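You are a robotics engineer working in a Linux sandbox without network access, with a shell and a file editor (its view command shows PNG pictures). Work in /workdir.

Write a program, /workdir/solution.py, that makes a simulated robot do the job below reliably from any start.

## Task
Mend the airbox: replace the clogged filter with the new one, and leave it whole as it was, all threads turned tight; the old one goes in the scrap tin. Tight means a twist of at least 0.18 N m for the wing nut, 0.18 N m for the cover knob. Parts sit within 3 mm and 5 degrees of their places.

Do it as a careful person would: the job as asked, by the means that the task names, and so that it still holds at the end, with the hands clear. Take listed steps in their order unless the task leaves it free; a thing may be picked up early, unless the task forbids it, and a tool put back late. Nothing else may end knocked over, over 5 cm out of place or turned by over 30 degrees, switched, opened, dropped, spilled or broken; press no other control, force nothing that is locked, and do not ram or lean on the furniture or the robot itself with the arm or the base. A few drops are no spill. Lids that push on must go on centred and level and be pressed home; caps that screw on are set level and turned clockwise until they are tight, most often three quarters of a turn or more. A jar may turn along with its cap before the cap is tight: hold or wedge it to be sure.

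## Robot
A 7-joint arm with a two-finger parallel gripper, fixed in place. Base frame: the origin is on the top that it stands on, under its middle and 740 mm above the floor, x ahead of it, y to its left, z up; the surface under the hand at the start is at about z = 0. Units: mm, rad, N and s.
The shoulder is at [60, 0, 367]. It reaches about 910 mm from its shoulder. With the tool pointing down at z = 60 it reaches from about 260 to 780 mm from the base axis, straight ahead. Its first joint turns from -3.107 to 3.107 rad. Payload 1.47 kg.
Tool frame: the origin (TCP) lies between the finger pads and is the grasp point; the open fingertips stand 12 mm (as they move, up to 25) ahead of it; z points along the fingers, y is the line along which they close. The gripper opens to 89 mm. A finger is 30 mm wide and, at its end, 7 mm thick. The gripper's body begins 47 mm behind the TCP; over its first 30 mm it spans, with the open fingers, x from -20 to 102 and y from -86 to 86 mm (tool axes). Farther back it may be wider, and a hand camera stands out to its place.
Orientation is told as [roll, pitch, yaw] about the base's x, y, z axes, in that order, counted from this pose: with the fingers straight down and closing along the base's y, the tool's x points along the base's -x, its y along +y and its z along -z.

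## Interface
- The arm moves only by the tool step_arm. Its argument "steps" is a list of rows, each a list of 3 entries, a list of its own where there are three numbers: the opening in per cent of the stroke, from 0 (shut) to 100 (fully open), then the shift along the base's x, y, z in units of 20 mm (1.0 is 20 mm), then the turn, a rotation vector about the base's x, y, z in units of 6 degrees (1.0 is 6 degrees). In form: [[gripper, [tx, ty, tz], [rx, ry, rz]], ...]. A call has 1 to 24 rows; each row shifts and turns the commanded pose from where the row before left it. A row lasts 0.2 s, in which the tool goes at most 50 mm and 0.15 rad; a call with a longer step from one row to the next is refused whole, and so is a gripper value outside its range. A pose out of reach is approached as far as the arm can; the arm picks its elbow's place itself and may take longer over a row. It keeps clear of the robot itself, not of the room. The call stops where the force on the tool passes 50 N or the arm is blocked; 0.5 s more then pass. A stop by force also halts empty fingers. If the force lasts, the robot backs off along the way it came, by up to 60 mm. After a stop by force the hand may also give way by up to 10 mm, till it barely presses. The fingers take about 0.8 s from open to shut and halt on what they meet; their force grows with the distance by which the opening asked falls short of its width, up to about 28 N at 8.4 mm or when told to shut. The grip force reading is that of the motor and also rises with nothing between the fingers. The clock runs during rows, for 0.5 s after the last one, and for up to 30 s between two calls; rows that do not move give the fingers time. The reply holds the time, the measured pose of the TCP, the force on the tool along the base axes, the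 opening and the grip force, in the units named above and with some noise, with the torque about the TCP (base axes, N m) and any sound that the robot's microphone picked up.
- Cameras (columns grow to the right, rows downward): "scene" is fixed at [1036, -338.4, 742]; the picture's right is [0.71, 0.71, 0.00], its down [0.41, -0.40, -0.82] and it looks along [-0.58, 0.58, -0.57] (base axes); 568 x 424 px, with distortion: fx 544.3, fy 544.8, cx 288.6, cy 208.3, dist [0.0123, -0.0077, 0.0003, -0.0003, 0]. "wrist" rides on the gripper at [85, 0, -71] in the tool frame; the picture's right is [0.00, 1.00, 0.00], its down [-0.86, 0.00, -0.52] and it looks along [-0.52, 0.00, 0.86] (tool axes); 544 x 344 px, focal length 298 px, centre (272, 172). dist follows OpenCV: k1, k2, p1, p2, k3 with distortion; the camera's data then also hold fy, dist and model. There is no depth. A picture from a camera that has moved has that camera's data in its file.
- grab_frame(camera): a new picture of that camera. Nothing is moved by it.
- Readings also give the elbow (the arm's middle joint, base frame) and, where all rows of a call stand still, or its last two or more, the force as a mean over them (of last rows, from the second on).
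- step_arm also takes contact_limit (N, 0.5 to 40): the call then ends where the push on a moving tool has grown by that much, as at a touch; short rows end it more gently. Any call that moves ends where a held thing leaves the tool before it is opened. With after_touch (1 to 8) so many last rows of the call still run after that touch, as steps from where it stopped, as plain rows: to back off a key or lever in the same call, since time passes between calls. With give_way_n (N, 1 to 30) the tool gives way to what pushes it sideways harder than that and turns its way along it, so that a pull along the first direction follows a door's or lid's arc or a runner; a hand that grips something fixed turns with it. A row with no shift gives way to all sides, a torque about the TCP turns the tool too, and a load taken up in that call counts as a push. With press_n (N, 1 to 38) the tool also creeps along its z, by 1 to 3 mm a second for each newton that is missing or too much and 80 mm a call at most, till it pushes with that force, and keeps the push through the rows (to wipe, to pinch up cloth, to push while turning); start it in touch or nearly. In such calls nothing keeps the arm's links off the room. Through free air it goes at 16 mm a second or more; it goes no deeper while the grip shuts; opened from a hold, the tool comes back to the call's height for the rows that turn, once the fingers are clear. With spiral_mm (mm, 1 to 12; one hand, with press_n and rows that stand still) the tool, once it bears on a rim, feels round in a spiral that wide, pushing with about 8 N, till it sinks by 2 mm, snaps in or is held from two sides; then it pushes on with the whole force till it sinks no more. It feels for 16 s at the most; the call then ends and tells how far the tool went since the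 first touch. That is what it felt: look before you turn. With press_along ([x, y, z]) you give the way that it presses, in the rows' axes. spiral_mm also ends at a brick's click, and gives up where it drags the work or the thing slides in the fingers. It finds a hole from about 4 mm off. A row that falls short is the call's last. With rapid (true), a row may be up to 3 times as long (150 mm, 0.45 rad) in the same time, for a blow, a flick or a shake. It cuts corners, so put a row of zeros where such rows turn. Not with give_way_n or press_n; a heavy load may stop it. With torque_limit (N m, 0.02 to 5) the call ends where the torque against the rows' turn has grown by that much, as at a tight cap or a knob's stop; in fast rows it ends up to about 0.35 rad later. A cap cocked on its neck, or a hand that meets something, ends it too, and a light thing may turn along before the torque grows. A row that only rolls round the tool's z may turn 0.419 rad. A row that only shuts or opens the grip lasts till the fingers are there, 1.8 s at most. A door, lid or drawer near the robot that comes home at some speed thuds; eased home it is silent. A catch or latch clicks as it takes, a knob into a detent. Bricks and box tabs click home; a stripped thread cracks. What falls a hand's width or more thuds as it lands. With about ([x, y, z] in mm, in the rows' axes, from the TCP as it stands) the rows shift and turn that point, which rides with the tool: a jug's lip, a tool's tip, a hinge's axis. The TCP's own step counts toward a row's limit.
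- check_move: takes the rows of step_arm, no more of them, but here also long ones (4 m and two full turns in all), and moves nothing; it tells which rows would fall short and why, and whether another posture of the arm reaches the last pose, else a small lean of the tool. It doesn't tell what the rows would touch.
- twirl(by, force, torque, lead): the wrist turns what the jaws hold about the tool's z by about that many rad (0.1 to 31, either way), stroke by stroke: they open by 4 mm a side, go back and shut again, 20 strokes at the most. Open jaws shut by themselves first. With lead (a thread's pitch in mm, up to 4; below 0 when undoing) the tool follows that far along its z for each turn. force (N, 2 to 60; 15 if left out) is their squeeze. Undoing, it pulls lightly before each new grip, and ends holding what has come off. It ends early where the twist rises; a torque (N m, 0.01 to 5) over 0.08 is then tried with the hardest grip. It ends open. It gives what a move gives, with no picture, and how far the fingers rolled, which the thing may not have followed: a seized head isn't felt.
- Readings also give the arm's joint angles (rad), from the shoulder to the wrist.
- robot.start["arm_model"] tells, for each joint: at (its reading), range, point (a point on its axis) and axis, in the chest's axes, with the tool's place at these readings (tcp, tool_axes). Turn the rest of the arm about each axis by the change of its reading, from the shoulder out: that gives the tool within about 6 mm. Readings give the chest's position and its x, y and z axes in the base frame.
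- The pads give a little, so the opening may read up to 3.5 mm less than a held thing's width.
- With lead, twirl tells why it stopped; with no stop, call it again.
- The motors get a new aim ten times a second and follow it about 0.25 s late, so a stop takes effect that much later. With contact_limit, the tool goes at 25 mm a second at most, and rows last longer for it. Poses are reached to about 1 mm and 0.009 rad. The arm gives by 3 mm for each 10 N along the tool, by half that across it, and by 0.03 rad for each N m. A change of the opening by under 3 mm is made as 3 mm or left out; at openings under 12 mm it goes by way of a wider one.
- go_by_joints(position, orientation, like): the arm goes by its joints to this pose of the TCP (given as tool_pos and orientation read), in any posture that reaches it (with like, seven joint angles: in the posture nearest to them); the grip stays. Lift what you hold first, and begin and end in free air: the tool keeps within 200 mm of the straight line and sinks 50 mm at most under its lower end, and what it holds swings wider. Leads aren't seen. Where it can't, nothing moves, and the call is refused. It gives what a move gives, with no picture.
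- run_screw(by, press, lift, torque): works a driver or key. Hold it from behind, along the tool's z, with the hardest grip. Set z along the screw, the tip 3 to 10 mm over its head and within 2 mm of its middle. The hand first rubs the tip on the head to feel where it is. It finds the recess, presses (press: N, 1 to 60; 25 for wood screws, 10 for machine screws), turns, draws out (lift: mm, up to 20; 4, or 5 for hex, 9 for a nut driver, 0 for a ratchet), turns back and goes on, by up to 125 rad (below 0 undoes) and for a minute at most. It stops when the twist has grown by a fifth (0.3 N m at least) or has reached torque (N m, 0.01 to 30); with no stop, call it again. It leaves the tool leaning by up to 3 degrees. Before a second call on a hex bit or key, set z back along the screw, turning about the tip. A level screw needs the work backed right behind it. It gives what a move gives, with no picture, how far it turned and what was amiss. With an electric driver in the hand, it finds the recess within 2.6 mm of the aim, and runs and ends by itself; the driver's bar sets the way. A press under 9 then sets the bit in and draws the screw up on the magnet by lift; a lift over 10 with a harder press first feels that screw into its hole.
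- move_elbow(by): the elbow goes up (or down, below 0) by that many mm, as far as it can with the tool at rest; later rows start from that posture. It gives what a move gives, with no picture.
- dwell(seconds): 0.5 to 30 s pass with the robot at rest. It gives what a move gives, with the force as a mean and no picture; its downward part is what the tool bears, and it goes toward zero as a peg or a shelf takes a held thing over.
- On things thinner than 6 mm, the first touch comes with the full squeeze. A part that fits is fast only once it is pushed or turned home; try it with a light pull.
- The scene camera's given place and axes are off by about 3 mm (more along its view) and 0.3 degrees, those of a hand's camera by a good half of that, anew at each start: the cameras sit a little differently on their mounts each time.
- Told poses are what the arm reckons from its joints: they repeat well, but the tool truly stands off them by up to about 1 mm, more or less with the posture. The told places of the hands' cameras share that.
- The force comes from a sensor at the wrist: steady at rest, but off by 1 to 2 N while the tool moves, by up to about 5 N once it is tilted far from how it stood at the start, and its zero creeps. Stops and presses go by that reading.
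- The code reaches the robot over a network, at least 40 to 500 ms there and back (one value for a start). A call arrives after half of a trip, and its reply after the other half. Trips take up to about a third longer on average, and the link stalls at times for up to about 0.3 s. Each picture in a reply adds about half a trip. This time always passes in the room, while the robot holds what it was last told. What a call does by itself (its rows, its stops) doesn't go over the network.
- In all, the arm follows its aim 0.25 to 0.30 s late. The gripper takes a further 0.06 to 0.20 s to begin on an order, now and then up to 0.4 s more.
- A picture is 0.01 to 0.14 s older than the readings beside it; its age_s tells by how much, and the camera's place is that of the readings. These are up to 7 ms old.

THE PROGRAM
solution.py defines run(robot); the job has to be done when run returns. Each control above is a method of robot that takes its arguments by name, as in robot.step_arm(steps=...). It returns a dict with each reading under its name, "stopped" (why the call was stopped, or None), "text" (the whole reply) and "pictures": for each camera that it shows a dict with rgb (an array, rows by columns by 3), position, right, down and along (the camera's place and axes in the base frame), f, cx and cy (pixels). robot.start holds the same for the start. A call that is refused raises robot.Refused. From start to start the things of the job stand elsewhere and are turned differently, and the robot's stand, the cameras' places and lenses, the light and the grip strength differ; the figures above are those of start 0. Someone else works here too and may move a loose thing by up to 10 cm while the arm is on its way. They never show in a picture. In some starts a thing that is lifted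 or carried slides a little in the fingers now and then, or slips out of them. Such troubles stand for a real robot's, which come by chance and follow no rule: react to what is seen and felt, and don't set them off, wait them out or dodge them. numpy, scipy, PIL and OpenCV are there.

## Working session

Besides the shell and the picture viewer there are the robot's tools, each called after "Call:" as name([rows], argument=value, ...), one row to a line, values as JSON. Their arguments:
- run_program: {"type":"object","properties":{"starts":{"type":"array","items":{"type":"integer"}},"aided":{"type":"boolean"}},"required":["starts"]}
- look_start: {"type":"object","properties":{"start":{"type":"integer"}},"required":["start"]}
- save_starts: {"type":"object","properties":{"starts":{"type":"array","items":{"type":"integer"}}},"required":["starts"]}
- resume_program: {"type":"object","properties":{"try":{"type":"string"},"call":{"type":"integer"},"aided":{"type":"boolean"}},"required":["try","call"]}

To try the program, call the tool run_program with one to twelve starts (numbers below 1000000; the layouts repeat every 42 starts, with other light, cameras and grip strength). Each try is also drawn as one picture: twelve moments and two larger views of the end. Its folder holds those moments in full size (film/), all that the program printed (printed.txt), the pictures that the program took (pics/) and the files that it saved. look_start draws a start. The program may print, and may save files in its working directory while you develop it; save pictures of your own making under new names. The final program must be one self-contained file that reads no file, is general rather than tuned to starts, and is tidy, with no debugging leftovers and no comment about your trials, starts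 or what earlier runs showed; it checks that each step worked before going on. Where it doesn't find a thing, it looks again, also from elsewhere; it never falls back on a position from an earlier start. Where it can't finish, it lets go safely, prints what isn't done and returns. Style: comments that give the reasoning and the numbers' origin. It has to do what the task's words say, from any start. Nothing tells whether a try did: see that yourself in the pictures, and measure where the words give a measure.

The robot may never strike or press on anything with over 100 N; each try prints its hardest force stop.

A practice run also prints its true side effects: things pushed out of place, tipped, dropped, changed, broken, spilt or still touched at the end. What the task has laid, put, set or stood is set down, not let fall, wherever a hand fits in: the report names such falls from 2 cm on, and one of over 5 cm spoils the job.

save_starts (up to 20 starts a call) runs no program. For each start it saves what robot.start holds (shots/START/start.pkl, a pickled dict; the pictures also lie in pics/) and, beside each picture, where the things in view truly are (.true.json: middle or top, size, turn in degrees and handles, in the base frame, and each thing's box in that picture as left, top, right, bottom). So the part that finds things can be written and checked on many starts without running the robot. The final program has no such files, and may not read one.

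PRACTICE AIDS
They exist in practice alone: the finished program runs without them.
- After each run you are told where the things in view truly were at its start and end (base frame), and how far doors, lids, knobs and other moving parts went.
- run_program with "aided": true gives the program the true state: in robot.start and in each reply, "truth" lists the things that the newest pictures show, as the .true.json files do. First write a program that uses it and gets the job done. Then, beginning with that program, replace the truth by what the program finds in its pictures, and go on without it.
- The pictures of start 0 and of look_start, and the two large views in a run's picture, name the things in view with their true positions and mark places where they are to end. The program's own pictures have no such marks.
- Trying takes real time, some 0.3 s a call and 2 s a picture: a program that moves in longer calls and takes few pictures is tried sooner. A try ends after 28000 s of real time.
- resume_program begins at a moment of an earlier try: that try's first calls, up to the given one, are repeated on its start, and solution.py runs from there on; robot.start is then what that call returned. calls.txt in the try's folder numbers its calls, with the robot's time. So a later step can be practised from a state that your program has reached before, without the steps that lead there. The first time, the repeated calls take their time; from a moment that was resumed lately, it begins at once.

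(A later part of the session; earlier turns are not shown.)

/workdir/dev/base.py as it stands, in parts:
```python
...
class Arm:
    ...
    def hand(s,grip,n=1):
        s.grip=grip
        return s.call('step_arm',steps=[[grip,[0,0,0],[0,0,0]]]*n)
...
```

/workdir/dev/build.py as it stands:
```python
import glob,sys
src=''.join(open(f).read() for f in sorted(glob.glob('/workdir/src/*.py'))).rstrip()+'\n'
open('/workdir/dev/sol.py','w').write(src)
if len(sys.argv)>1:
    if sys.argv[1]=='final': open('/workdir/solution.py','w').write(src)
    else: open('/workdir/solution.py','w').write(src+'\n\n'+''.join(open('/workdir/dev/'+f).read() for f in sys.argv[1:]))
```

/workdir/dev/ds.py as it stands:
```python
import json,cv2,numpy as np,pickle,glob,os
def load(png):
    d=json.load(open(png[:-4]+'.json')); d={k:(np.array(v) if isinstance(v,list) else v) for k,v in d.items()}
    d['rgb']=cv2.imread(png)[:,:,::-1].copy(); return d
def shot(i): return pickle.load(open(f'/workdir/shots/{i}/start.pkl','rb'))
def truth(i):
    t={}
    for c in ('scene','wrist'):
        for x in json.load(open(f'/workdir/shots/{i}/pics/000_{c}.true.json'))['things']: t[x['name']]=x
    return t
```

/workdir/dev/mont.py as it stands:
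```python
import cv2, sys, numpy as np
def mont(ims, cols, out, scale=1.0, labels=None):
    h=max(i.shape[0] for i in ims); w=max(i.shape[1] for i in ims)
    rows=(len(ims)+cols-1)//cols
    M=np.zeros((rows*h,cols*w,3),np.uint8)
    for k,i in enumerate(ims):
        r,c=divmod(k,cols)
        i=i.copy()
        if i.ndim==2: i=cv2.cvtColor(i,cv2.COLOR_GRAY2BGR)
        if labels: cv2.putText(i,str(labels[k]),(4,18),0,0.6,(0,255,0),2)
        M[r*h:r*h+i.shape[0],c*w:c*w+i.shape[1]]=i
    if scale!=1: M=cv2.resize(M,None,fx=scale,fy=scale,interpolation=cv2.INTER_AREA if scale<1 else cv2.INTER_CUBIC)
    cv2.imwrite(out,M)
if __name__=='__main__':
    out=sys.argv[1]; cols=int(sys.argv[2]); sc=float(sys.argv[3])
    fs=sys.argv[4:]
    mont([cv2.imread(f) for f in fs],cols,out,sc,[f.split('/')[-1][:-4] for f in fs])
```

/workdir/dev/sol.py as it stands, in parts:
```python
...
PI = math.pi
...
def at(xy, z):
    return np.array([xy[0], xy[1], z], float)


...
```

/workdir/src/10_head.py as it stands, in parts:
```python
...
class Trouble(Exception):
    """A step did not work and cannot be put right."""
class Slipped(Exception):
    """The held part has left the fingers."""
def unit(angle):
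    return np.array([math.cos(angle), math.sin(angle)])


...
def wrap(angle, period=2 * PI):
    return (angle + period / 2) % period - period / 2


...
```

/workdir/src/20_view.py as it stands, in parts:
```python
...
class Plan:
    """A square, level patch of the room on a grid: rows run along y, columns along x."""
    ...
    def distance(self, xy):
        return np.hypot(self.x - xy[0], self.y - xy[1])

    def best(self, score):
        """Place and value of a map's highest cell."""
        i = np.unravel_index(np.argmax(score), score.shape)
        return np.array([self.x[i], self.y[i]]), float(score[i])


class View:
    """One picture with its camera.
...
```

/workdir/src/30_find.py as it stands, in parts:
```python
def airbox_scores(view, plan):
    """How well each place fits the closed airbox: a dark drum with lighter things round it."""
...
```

View /workdir/start0/pics/000_scene.png

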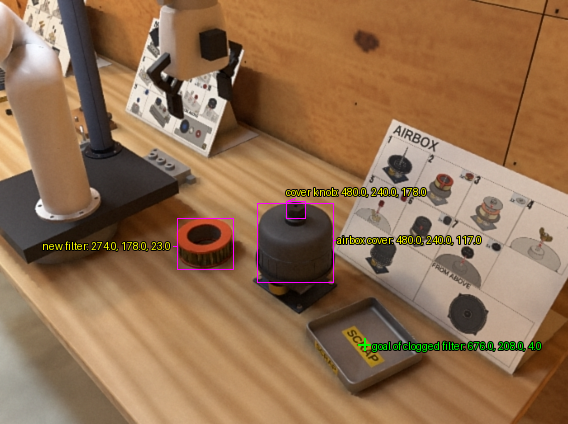

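View /workdir/start0/pics/000_wrist.png

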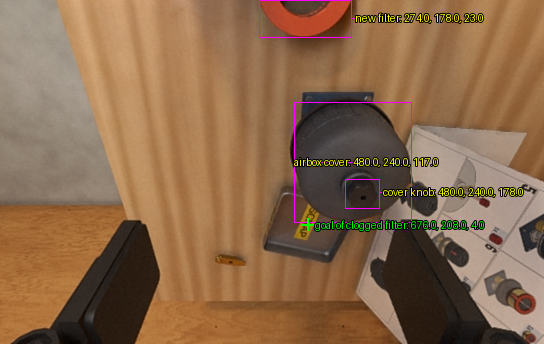

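```bash
cd /workdir && python3 - <<'E'
import sys; sys.path.insert(0,'dev')
from ds import *
s=shot(0)
print([k for k in s])
print(s['arm_model'])
print(s['text'][:1500])
for i in range(30):
    t=truth(i); s=shot(i)
    o=[]
    for n,x in t.items():
        p=x.get('middle') or x.get('top') or x.get('place') or list(x.values())[1]
        o.append(f"{n[:9]} {np.round(p[:2]).astype(int).tolist()} {x.get('turn','')}")
    print(i,np.round(s['tool_pos']).astype(int).tolist(),np.round(s['orientation'],2).tolist(),round(s['joint angles'][6],2),'|',' | '.join(o))
E
ls runs; cat shots/0/pics/000_scene.true.json | head -c 1500
```

```text
['stopped', 'text', 'clock', 'tool_pos', 'orientation', 'contact_force', 'wrist_torque', 'width', 'grip_force', 'joint angles', 'elbow', 'chest position', 'chest axes', 'pictures', 'arm_model']
{'at': [1.15436, -0.60057, -0.57247, 2.31675, -0.31922, 1.35839, -2.40663], 'range': [[-3.05433, 3.05433], [-2.02458, 2.05949], [-3.05433, 3.05433], [-0.05236, 3.15905], [-3.05433, 3.05433], [-1.65806, 3.10669], [-3.05433, 3.05433]], 'point': [[60.0, 0.0, 0.0], [60.0, 0.0, 0.0], [-7.0, -151.4, 241.8], [33.7, -129.6, 266.7], [309.9, 87.3, 266.4], [309.9, 87.3, 266.4], [366.3, 138.2, 169.4]], 'axis': [[0.0, 0.0, 1.0], [-0.9145, 0.4046, 0.0], [-0.2286, -0.5168, 0.825], [-0.5878, 0.7488, 0.3062], [0.7251, 0.6555, -0.211], [-0.6707, 0.7417, -0.0006], [0.0003, -0.0005, -1.0]], 'slides': [False, False, False, False, False, False, False], 'tcp': [366.3, 138.1, 19.6], 'tool_axes': [[-1.0, -0.0003, -0.0003], [-0.0003, 1.0, -0.0005], [0.0003, -0.0005, -1.0]]}
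clock: 0.0
tool_pos: [366.4, 138.1, 386.4]
orientation: [0.0, 0.0, 0.0]
contact_force: [0.0, 0.0, 0.0]
wrist_torque: [0.0, 0.0, 0.0]
width: 88.7
grip_force: 0.0
joint angles: [1.154, -0.6, -0.572, 2.316, -0.319, 1.358, -2.407]
elbow: [34.3, -129.8, 633.9]
chest position: [0.0, 0.1, 366.8]
chest axes: [[1.0, 0.0, 0.0], [0.0, 1.0, 0.0], [0.0, 0.0, 1.0]]
0 [366, 138, 386] [0.0, 0.0, 0.0] -2.41 | new filte [274, 178]  | airbox co [480, 240]  | cover kno [480, 240]  | air scrap [676, 208] 
1 [122, -384, 432] [0.0, 0.0, 0.0] 1.71 | new filte [144, -488]  | airbox co [290, -630]  | cover kno [290, -630]  | air scrap [200, -789] 
2 [381, -144, 385] [0.0, -0.0, -0.0] 2.15 | new filte [304, 142]  | airbox co [480, 240]  | cover kno [480, 240]  | air scrap [688, 250] 
3 [432, -62, 409] [-0.0, -0.0, -0.0] -2.66 | new filte [325, 261]  | airbox co [480, 290]  | cover kno [480, 290]  | air scrap [715, 303] 
4 [187, 355, 446] [-0.0, 0.0, 0.0] -1.95 | new filte [250, 249]  | airbox co [430, 240]  | cover kno [430, 240]  | air scrap [637, 239] 
5 [407, 18, 403] [0.0, 0.0, 0.0] -2.47 | new filte [275, 377]  | airbox co [430, 290]  | cover kno [430, 290]  | air scrap [530, 159]  | scrap tin [530, 159] 
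6 [385, -201, 382] [0.0, 0.0, 0.0] 2.55 | new filte [219, -344]  | airbox co [290, -530]  | cover kno [290, -530]  | air scrap [282, -784]  | vent plug [258, -95]  | gear cove [345, 0]  | oil seal [258, -40] 
7 [347, 175, 387] [0.0, 0.0, 0.0] -2.38 | new filte [59, 394]  | airbox co [170, 509]  | cover kno [170, 509]  | air scrap [367, 640] 
8 [254, 412, 434] [0.0, 0.0, 0.0] -2.02 | new filte [306, 186]  | airbox co [480, 240]  | cover kno [480, 240]  | air scrap [653, 231] 
9 [405, 238, 451] [0.0, 0.0, 0.0] -2.52 | new filte [262, 260]  | airbox co [430, 290]  | cover kno [430, 290]  | air scrap [664, 269] 
10 [11, 488, 375] [0.0, 0.0, -0.0] -1.47 | new filte [28, 355]  | airbox co [99, 509]  | cover kno [99, 509]  | air scrap [277, 637]  | leaflet [44, 808] 
11 [438, -7, 434] [-0.0, 0.0, 0.0] -2.59 | new filte [198, 247]  | airbox co [380, 240]  | cover kno [380, 240]  | air scrap [600, 207] 
12 [334, 417, 455] [0.0, 0.0, 0.0] -2.15 | new filte [341, 79]  | airbox co [380, 240]  | cover kno [380, 240]  | air scrap [616, 203]  | leaflet [523, 485] 
13 [472, 250, 385] [-0.0, 0.0, -0.0] -2.59 | new filte [269, 189]  | airbox co [430, 290]  | cover kno [430, 290]  | air scrap [617, 279]  | leaflet [502, 523]  | scrap tin [617, 279] 
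14 [415, 242, 453] [0.0, 0.0, 0.0] -2.53 | new filte [187, 255]  | airbox co [380, 290]  | cover kno [380, 290]  | air scrap [629, 290] 
15 [348, 405, 439] [0.0, 0.0, 0.0] -2.18 | new filte [248, 366]  | airbox co [241, 580]  | cover kno [241, 580]  | air scrap [449, 584] 
16 [204, 316, 424] [0.0, 0.0, 0.0] -2.06 | new filte [248, 241]  | airbox co [430, 290]  | cover kno [430, 290]  | air scrap [611, 258] 
17 [221, 407, 436] [0.0, 0.0, 0.0] -1.96 | new filte [333, 183]  | airbox co [480, 290]  | cover kno [480, 290]  | air scrap [683, 276] 
18 [384, -258, 382] [0.0, -0.0, 0.0] 2.45 | new filte [186, -423]  | airbox co [290, -530]  | cover kno [290, -530]  | air scrap [255, -741]  | leaflet [521, -552]  | gear cove [345, 0] 
19 [398, 199, 427] [-0.0, 0.0, 0.0] -2.45 | new filte [271, 253]  | airbox co [430, 290]  | cover kno [430, 290]  | air scrap [614, 336] 
20 [186, 356, 451] [0.0, 0.0, 0.0] -1.95 | new filte [197, 188]  | airbox co [330, 290]  | cover kno [330, 290]  | air scrap [452, 140]  | leaflet [367, 542] 
21 [388, 55, 441] [0.0, 0.0, 0.0] -2.41 | new filte [271, -87]  | airbox co [474, -63]  | cover kno [474, -63]  | air scrap [658, -209] 
22 [392, -22, 366] [0.0, -0.0, -0.0] -2.4 | new filte [288, 80]  | airbox co [480, 240]  | cover kno [480, 240]  | air scrap [723, 189] 
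23 [382, 261, 398] [0.0, 0.0, 0.0] -2.46 | new filte [346, 84]  | airbox co [380, 240]  | cover kno [380, 240]  | air scrap [629, 202]  | leaflet [543, 483] 
24 [441, -139, 381] [-0.0, -0.0, 0.0] 2.7 | new filte [324, 97]  | airbox co [480, 240]  | cover kno [480, 240]  | air scrap [683, 199] 
25 [210, 362, 376] [0.0, 0.0, 0.0] -1.99 | new filte [60, 396]  | airbox co [170, 580]  | cover kno [170, 580]  | air scrap [303, 696] 
26 [363, 241, 447] [0.0, 0.0, 0.0] -2.44 | new filte [277, 306]  | airbox co [170, 509]  | cover kno [170, 509]  | air scrap [342, 625] 
27 [387, 48, 411] [0.0, 0.0, 0.0] -2.36 | new filte [233, 45]  | airbox co [403, -63]  | cover kno [403, -63]  | air scrap [543, -219] 
28 [246, 403, 425] [-0.0, -0.0, 0.0] -2.01 | new filte [201, 154]  | airbox co [380, 240]  | cover kno [380, 240]  | air scrap [557, 162]  | leaflet [458, 462] 
29 [428, 25, 409] [0.0, -0.0, -0.0] -2.49 | new filte [189, 331]  | airbox co [380, 240]  | cover kno [380, 240]  | air scrap [599, 283] 
003_start0
004_start0
005_start0
006_start0
007_start0
008_start0
009_start0
010_start0
011_start0
012_start0
013_start0
014_start0
015_start0
016_start0
017_start0
018_start0
{"time_s": 0.0, "things": [{"name": "new filter", "centre": [274.0, 178.0, 23.0], "size": [116.0, 116.0, 46.0], "yaw": -163.0, "tilt": 0, "foot_top_z": [0.0, 46.0], "box": [177, 218, 233, 269]}, {"name": "airbox cover", "centre": [480.0, 240.0, 117.0], "size": [140.0, 140.0, 103.0], "yaw": 0.0, "tilt": 0, "foot_top_z": [66.0, 169.0], "box": [257, 203, 333, 282]}, {"name": "cover knob", "centre": [480.0, 240.0, 178.0], "size": [34.0, 34.0, 19.0], "yaw": 0.0, "tilt": 0, "foot_top_z": [169.0, 188.0], "box": [286, 201, 305, 218]}, {"name": "air scrap", "top": [676.0, 208.0, 4.0], "size": [144.0, 144.0], "yaw": -16.0}]}
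```

```bash
cd /workdir && python3 dev/mont.py /tmp/m.png 4 0.62 $(for i in 1 4 5 6 10 11 12 15 20 21 26 29; do echo shots/$i/pics/000_scene.png; done) && ls runs/017_start0 runs/017_start0/pics | head -40 && tail -5 runs/017_start0/calls.txt
```

```text
runs/017_start0:
calls.txt
film
film.png
pics
printed.txt
solution.py

runs/017_start0/pics:
586_wrist.json
586_wrist.png
588_wrist.json
588_wrist.png
591_wrist.json
591_wrist.png
598_wrist.json
598_wrist.png
600_wrist.json
600_wrist.png
602_wrist.json
602_wrist.png
606_wrist.json
606_wrist.png
616_wrist.json
616_wrist.png
618_wrist.json
618_wrist.png
683_wrist.json
683_wrist.png
704_wrist.json
704_wrist.png
646 1169.5 s step_arm
647 1171.2 s step_arm
648 1172.1 s step_arm
649 1172.9 s step_arm
650 1173.1 s grab_frame
```

View /tmp/m.png

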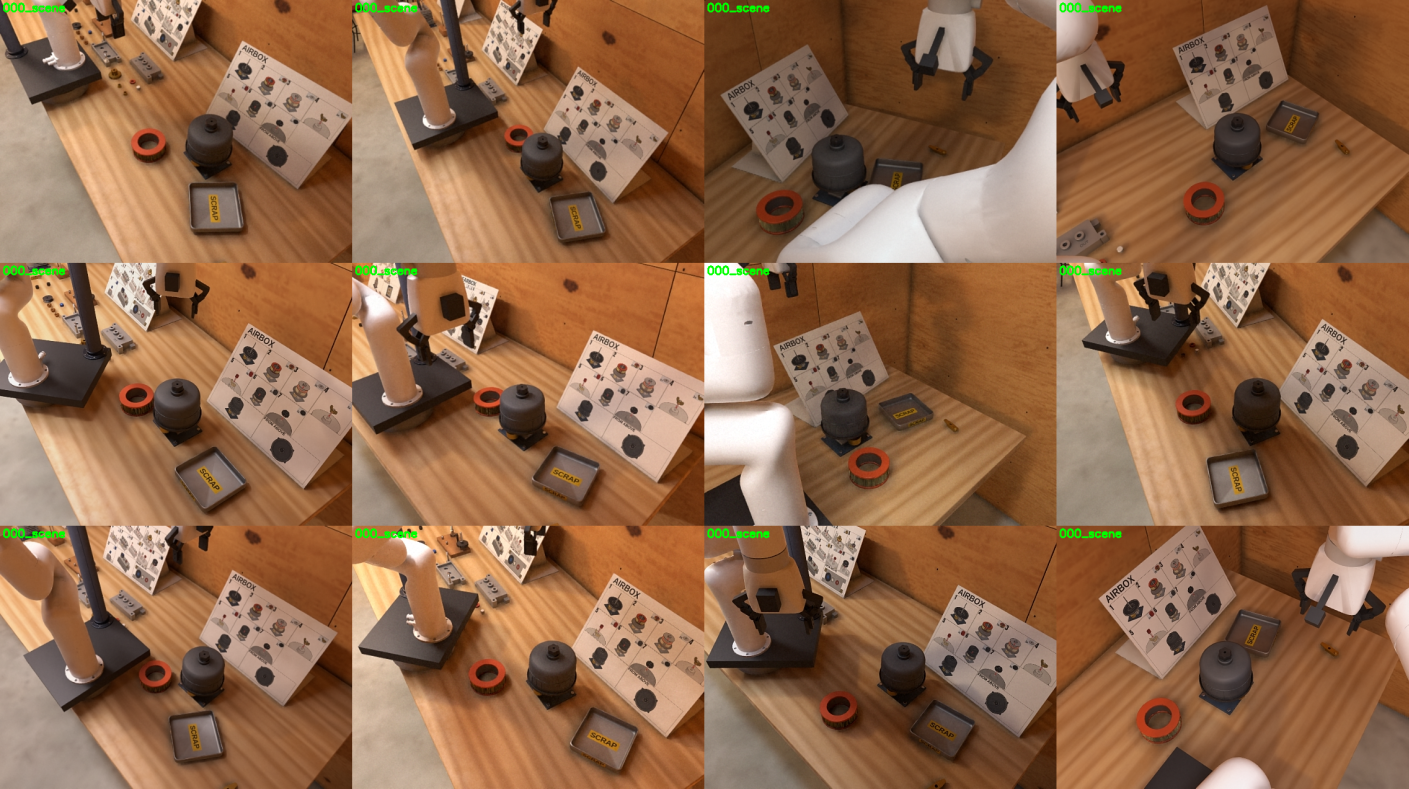

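```bash
cd /workdir && cat > src/15_arm.py <<'E'
# ---------------------------------------------------------------- the arm

SHOULDER = np.array([60.0, 0.0, 367.0])
FINGERS_DOWN = np.diag([-1.0, 1.0, -1.0])
STROKE = 0.89  # mm of opening for each per cent


class Pose(namedtuple("Pose", "tcp yaw pitch", defaults=(0.0,))):
    """A pose of the tool. Pitch is about the line of closing and lifts the camera's side.

    Yaw is not wrapped, so that it also tells how far the wrist is wound.
    """

    @property
    def turn(self):
        return Rotation.from_euler("yz", [self.pitch, self.yaw])

    @property
    def axes(self):
        return self.turn.as_matrix() @ FINGERS_DOWN

    def at_height(self, z):
        return self._replace(tcp=at(self.tcp, z))

    def towards(self, other, share):
        return Pose(*(a + share * (b - a) for a, b in zip(self, other)))


def yaw_for(xy, roll):
    """The yaw at which the last joint reads `roll`; at 0 the camera is on the far side of the hand."""
    return math.atan2(xy[1] - SHOULDER[1], xy[0] - SHOULDER[0]) - PI - roll


def ease(pose):
    """How far a pose is from the arm's limits with the elbow up; 1 is ample, below 0 is unusable.

    The lengths are those of robot.start["arm_model"]: upper arm 298, forearm 351
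    (its axis 0.22 rad off that line), sixth joint 247 behind the TCP and 76 aside.
    """
    x, y, z = pose.axes.T
    ahead = at(-unit(yaw_for(pose.tcp, 0)), 0)
    for _ in range(4):
        ahead -= (ahead @ z) * z
        ahead /= np.linalg.norm(ahead)
        offset, wrist = ahead, pose.tcp - 247 * z - 76 * ahead - SHOULDER
        span, out = np.linalg.norm(wrist), math.hypot(*wrist[:2])
        cosine = (span ** 2 + 351 ** 2 - 298 ** 2) / (2 * 351 * span)
        dip = math.atan2(wrist[2], out) - math.acos(min(cosine, 1)) - 0.22
        ahead = at(wrist[:2] / out * math.cos(dip), math.sin(dip))
    # The hand must stay bent down from the forearm: where the two line up, the wrist flips over.
    bend = z @ at(wrist[:2] / out * math.sin(dip), -math.cos(dip))
    nominal = yaw_for(pose.tcp, pose.yaw)
    roll = nominal + wrap(-math.atan2(offset @ y, offset @ x) - nominal)
    return min((645 - span) / 30, (span - 150) / 40, (bend - 0.1) / 0.2, (2.9 - abs(roll)) / 0.3, 1)


class Arm:
    """Moves the tool between poses, and keeps track of what has been commanded."""

    def __init__(self, robot):
        self.robot, self.reading = robot, robot.start
        self.grip = float(np.clip(self.width / STROKE, 0, 100))
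        self.call("move_elbow", by=200)
        self.pose = Pose(self.tcp, yaw_for(self.tcp, self.reading["joint angles"][6]))
        self.adopt()

    def call(self, control, **arguments):
        self.reading = getattr(self.robot, control)(**arguments)
        return self.reading["stopped"]

    @property
    def tcp(self):
        return np.array(self.reading["tool_pos"], float)

    @property
    def turn(self):
        return Rotation.from_euler("xyz", self.reading["orientation"])

    @property
    def axes(self):
        return self.turn.as_matrix() @ FINGERS_DOWN

    @property
    def width(self):
        return self.reading["width"]

    def adopt(self, yaw_near=None):
        """Take the measured pose for the commanded one, after a call that left that open."""
        near = self.pose.yaw if yaw_near is None else yaw_near
        _, pitch, yaw = self.reading["orientation"]
        self.pose = Pose(self.tcp, near + wrap(yaw - near), pitch)
        self.aim_turn = self.turn

    def send(self, rows, **options):
        rows = [[self.grip, (shift / 20).tolist(), (np.degrees(turn) / 6).tolist()] for shift, turn in rows]
        for i in range(0, len(rows), 24):
            stopped = self.call("step_arm", steps=rows[i:i + 24], **options)
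            if stopped:
                return stopped
        return None

    def rest(self, rows=1, **options):
        return self.send([(np.zeros(3), np.zeros(3))] * rows, **options)

    def open_to(self, width):
        self.grip = min(width / STROKE, 100)
        self.rest()

    def rows_to(self, goal, step):
        """Rows for a straight move, each within the limits of 50 mm and 0.15 rad."""
        way = goal.tcp - self.pose.tcp
        swing = abs(goal.yaw - self.pose.yaw) + abs(goal.pitch - self.pose.pitch)
        n = max(1, math.ceil(np.linalg.norm(way) / step), math.ceil(swing / 0.13))
        # Any tilt that is left over from a contact is taken out along the way.
        left = (self.aim_turn * self.pose.turn.inv()).as_rotvec()
        n = max(n, math.ceil(np.linalg.norm(left) / 0.015))
        turns = [Rotation.from_rotvec(left * (1 - i / n)) * self.pose.towards(goal, i / n).turn for i in range(n + 1)]
        return [(way / n, (b * a.inv()).as_rotvec()) for a, b in zip(turns, turns[1:])]

    def move(self, goal, step=45):
        """Go through free air, and make sure of arriving."""
        for _ in range(4):
            stopped = self.send(self.rows_to(goal, step))
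            if stopped:
                self.adopt(yaw_for(self.tcp, self.reading["joint angles"][6]))
                raise Slipped() if "left the tool" in stopped else Trouble(f"the arm was stopped: {stopped}")
            self.pose, self.aim_turn = goal, goal.turn
            if self.settled():
                return
            self.adopt(yaw_for(self.tcp, self.reading["joint angles"][6]))
        raise Trouble("the arm cannot reach a pose that it needs")

    def settled(self):
        """Is the tool where it was sent? Poses are reached to about 1 mm and 0.009 rad."""
        for waits in (1, 0):
            miss, twist = self.tcp - self.pose.tcp, (self.turn * self.aim_turn.inv()).as_rotvec()
            if np.linalg.norm(miss) < 1.6 and np.linalg.norm(twist) < 0.016:
                # Each miss is mostly chance, so only a share of it is put down to the bookkeeping.
                self.pose = self.pose._replace(tcp=self.pose.tcp + 0.3 * miss)
                self.aim_turn = Rotation.from_rotvec(0.3 * twist) * self.aim_turn
                return True
            if waits:
                self.rest(2)
        return False

    def roll(self, angle, step=0.39, **options):
        """Turn about the upright tool's own axis, which may go at 0.419 rad a row."""
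        n = math.ceil(abs(angle) / step)
        stopped = self.send([(np.zeros(3), np.array([0, 0, angle / n]))] * n, **options)
        if stopped:
            near = yaw_for(self.tcp, self.reading["joint angles"][6])
            angle = near + wrap(self.reading["orientation"][2] - near) - self.pose.yaw
        self.pose = self.pose._replace(yaw=self.pose.yaw + angle)
        self.aim_turn = Rotation.from_rotvec([0, 0, angle]) * self.aim_turn
        return stopped


E
cat > dev/x_survey.py <<'E'
import pickle,time
def run(robot):
    s=robot.start
    plan=Plan((330,0),800,8)
    sc=airbox_scores(View(s['pictures']['scene']),plan)
    sc*= (plan.distance(SHOULDER)<760)&(plan.distance(SHOULDER)>280)
    xy,v=plan.best(sc)
    T={x['name']:x for x in s['truth']}
    tr=np.array(T['airbox cover']['centre'][:2]); print('coarse',xy,v,tr)
    arm=Arm(robot); log=[]
    def pic(tag,cam='wrist'):
        arm.rest(1)
        r=robot.grab_frame(camera=cam)
        log.append(dict(tag=tag,pic=r['pictures'][cam],tcp=arm.tcp,axes=arm.axes,width=arm.width,truth=r['truth'],q=arm.reading['joint angles']))
        print(tag,round(arm.reading['clock'],1),np.round(arm.tcp-arm.pose.tcp,2),np.round(arm.reading['joint angles'],2),round(ease(arm.pose),2),round(yaw_for(arm.tcp,arm.pose.yaw),2))
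    d=tr-SHOULDER[:2]; r=np.linalg.norm(d); c=SHOULDER[:2]+d*min(1,600/r)
    sgn=np.sign(arm.reading['joint angles'][6])
    arm.open_to(89)
    arm.move(Pose(at(c,400),yaw_for(c,sgn*0.75*PI)))
    for i in range(4):
        if i: arm.roll(sgn*PI/2)
        pic('high')
    pic('scene','scene')
    arm.move(arm.pose._replace(tcp=at(tr+np.random.uniform(-1,1,2),290)))
    pic('mid')
    arm.move(arm.pose.at_height(235))
    for i in range(4):
        if i: arm.roll(-sgn*PI/2)
        pic('near')
    pickle.dump(log,open('log.pkl','wb'))
E
python3 dev/build.py x_survey.py
```

```text
(no output)
```

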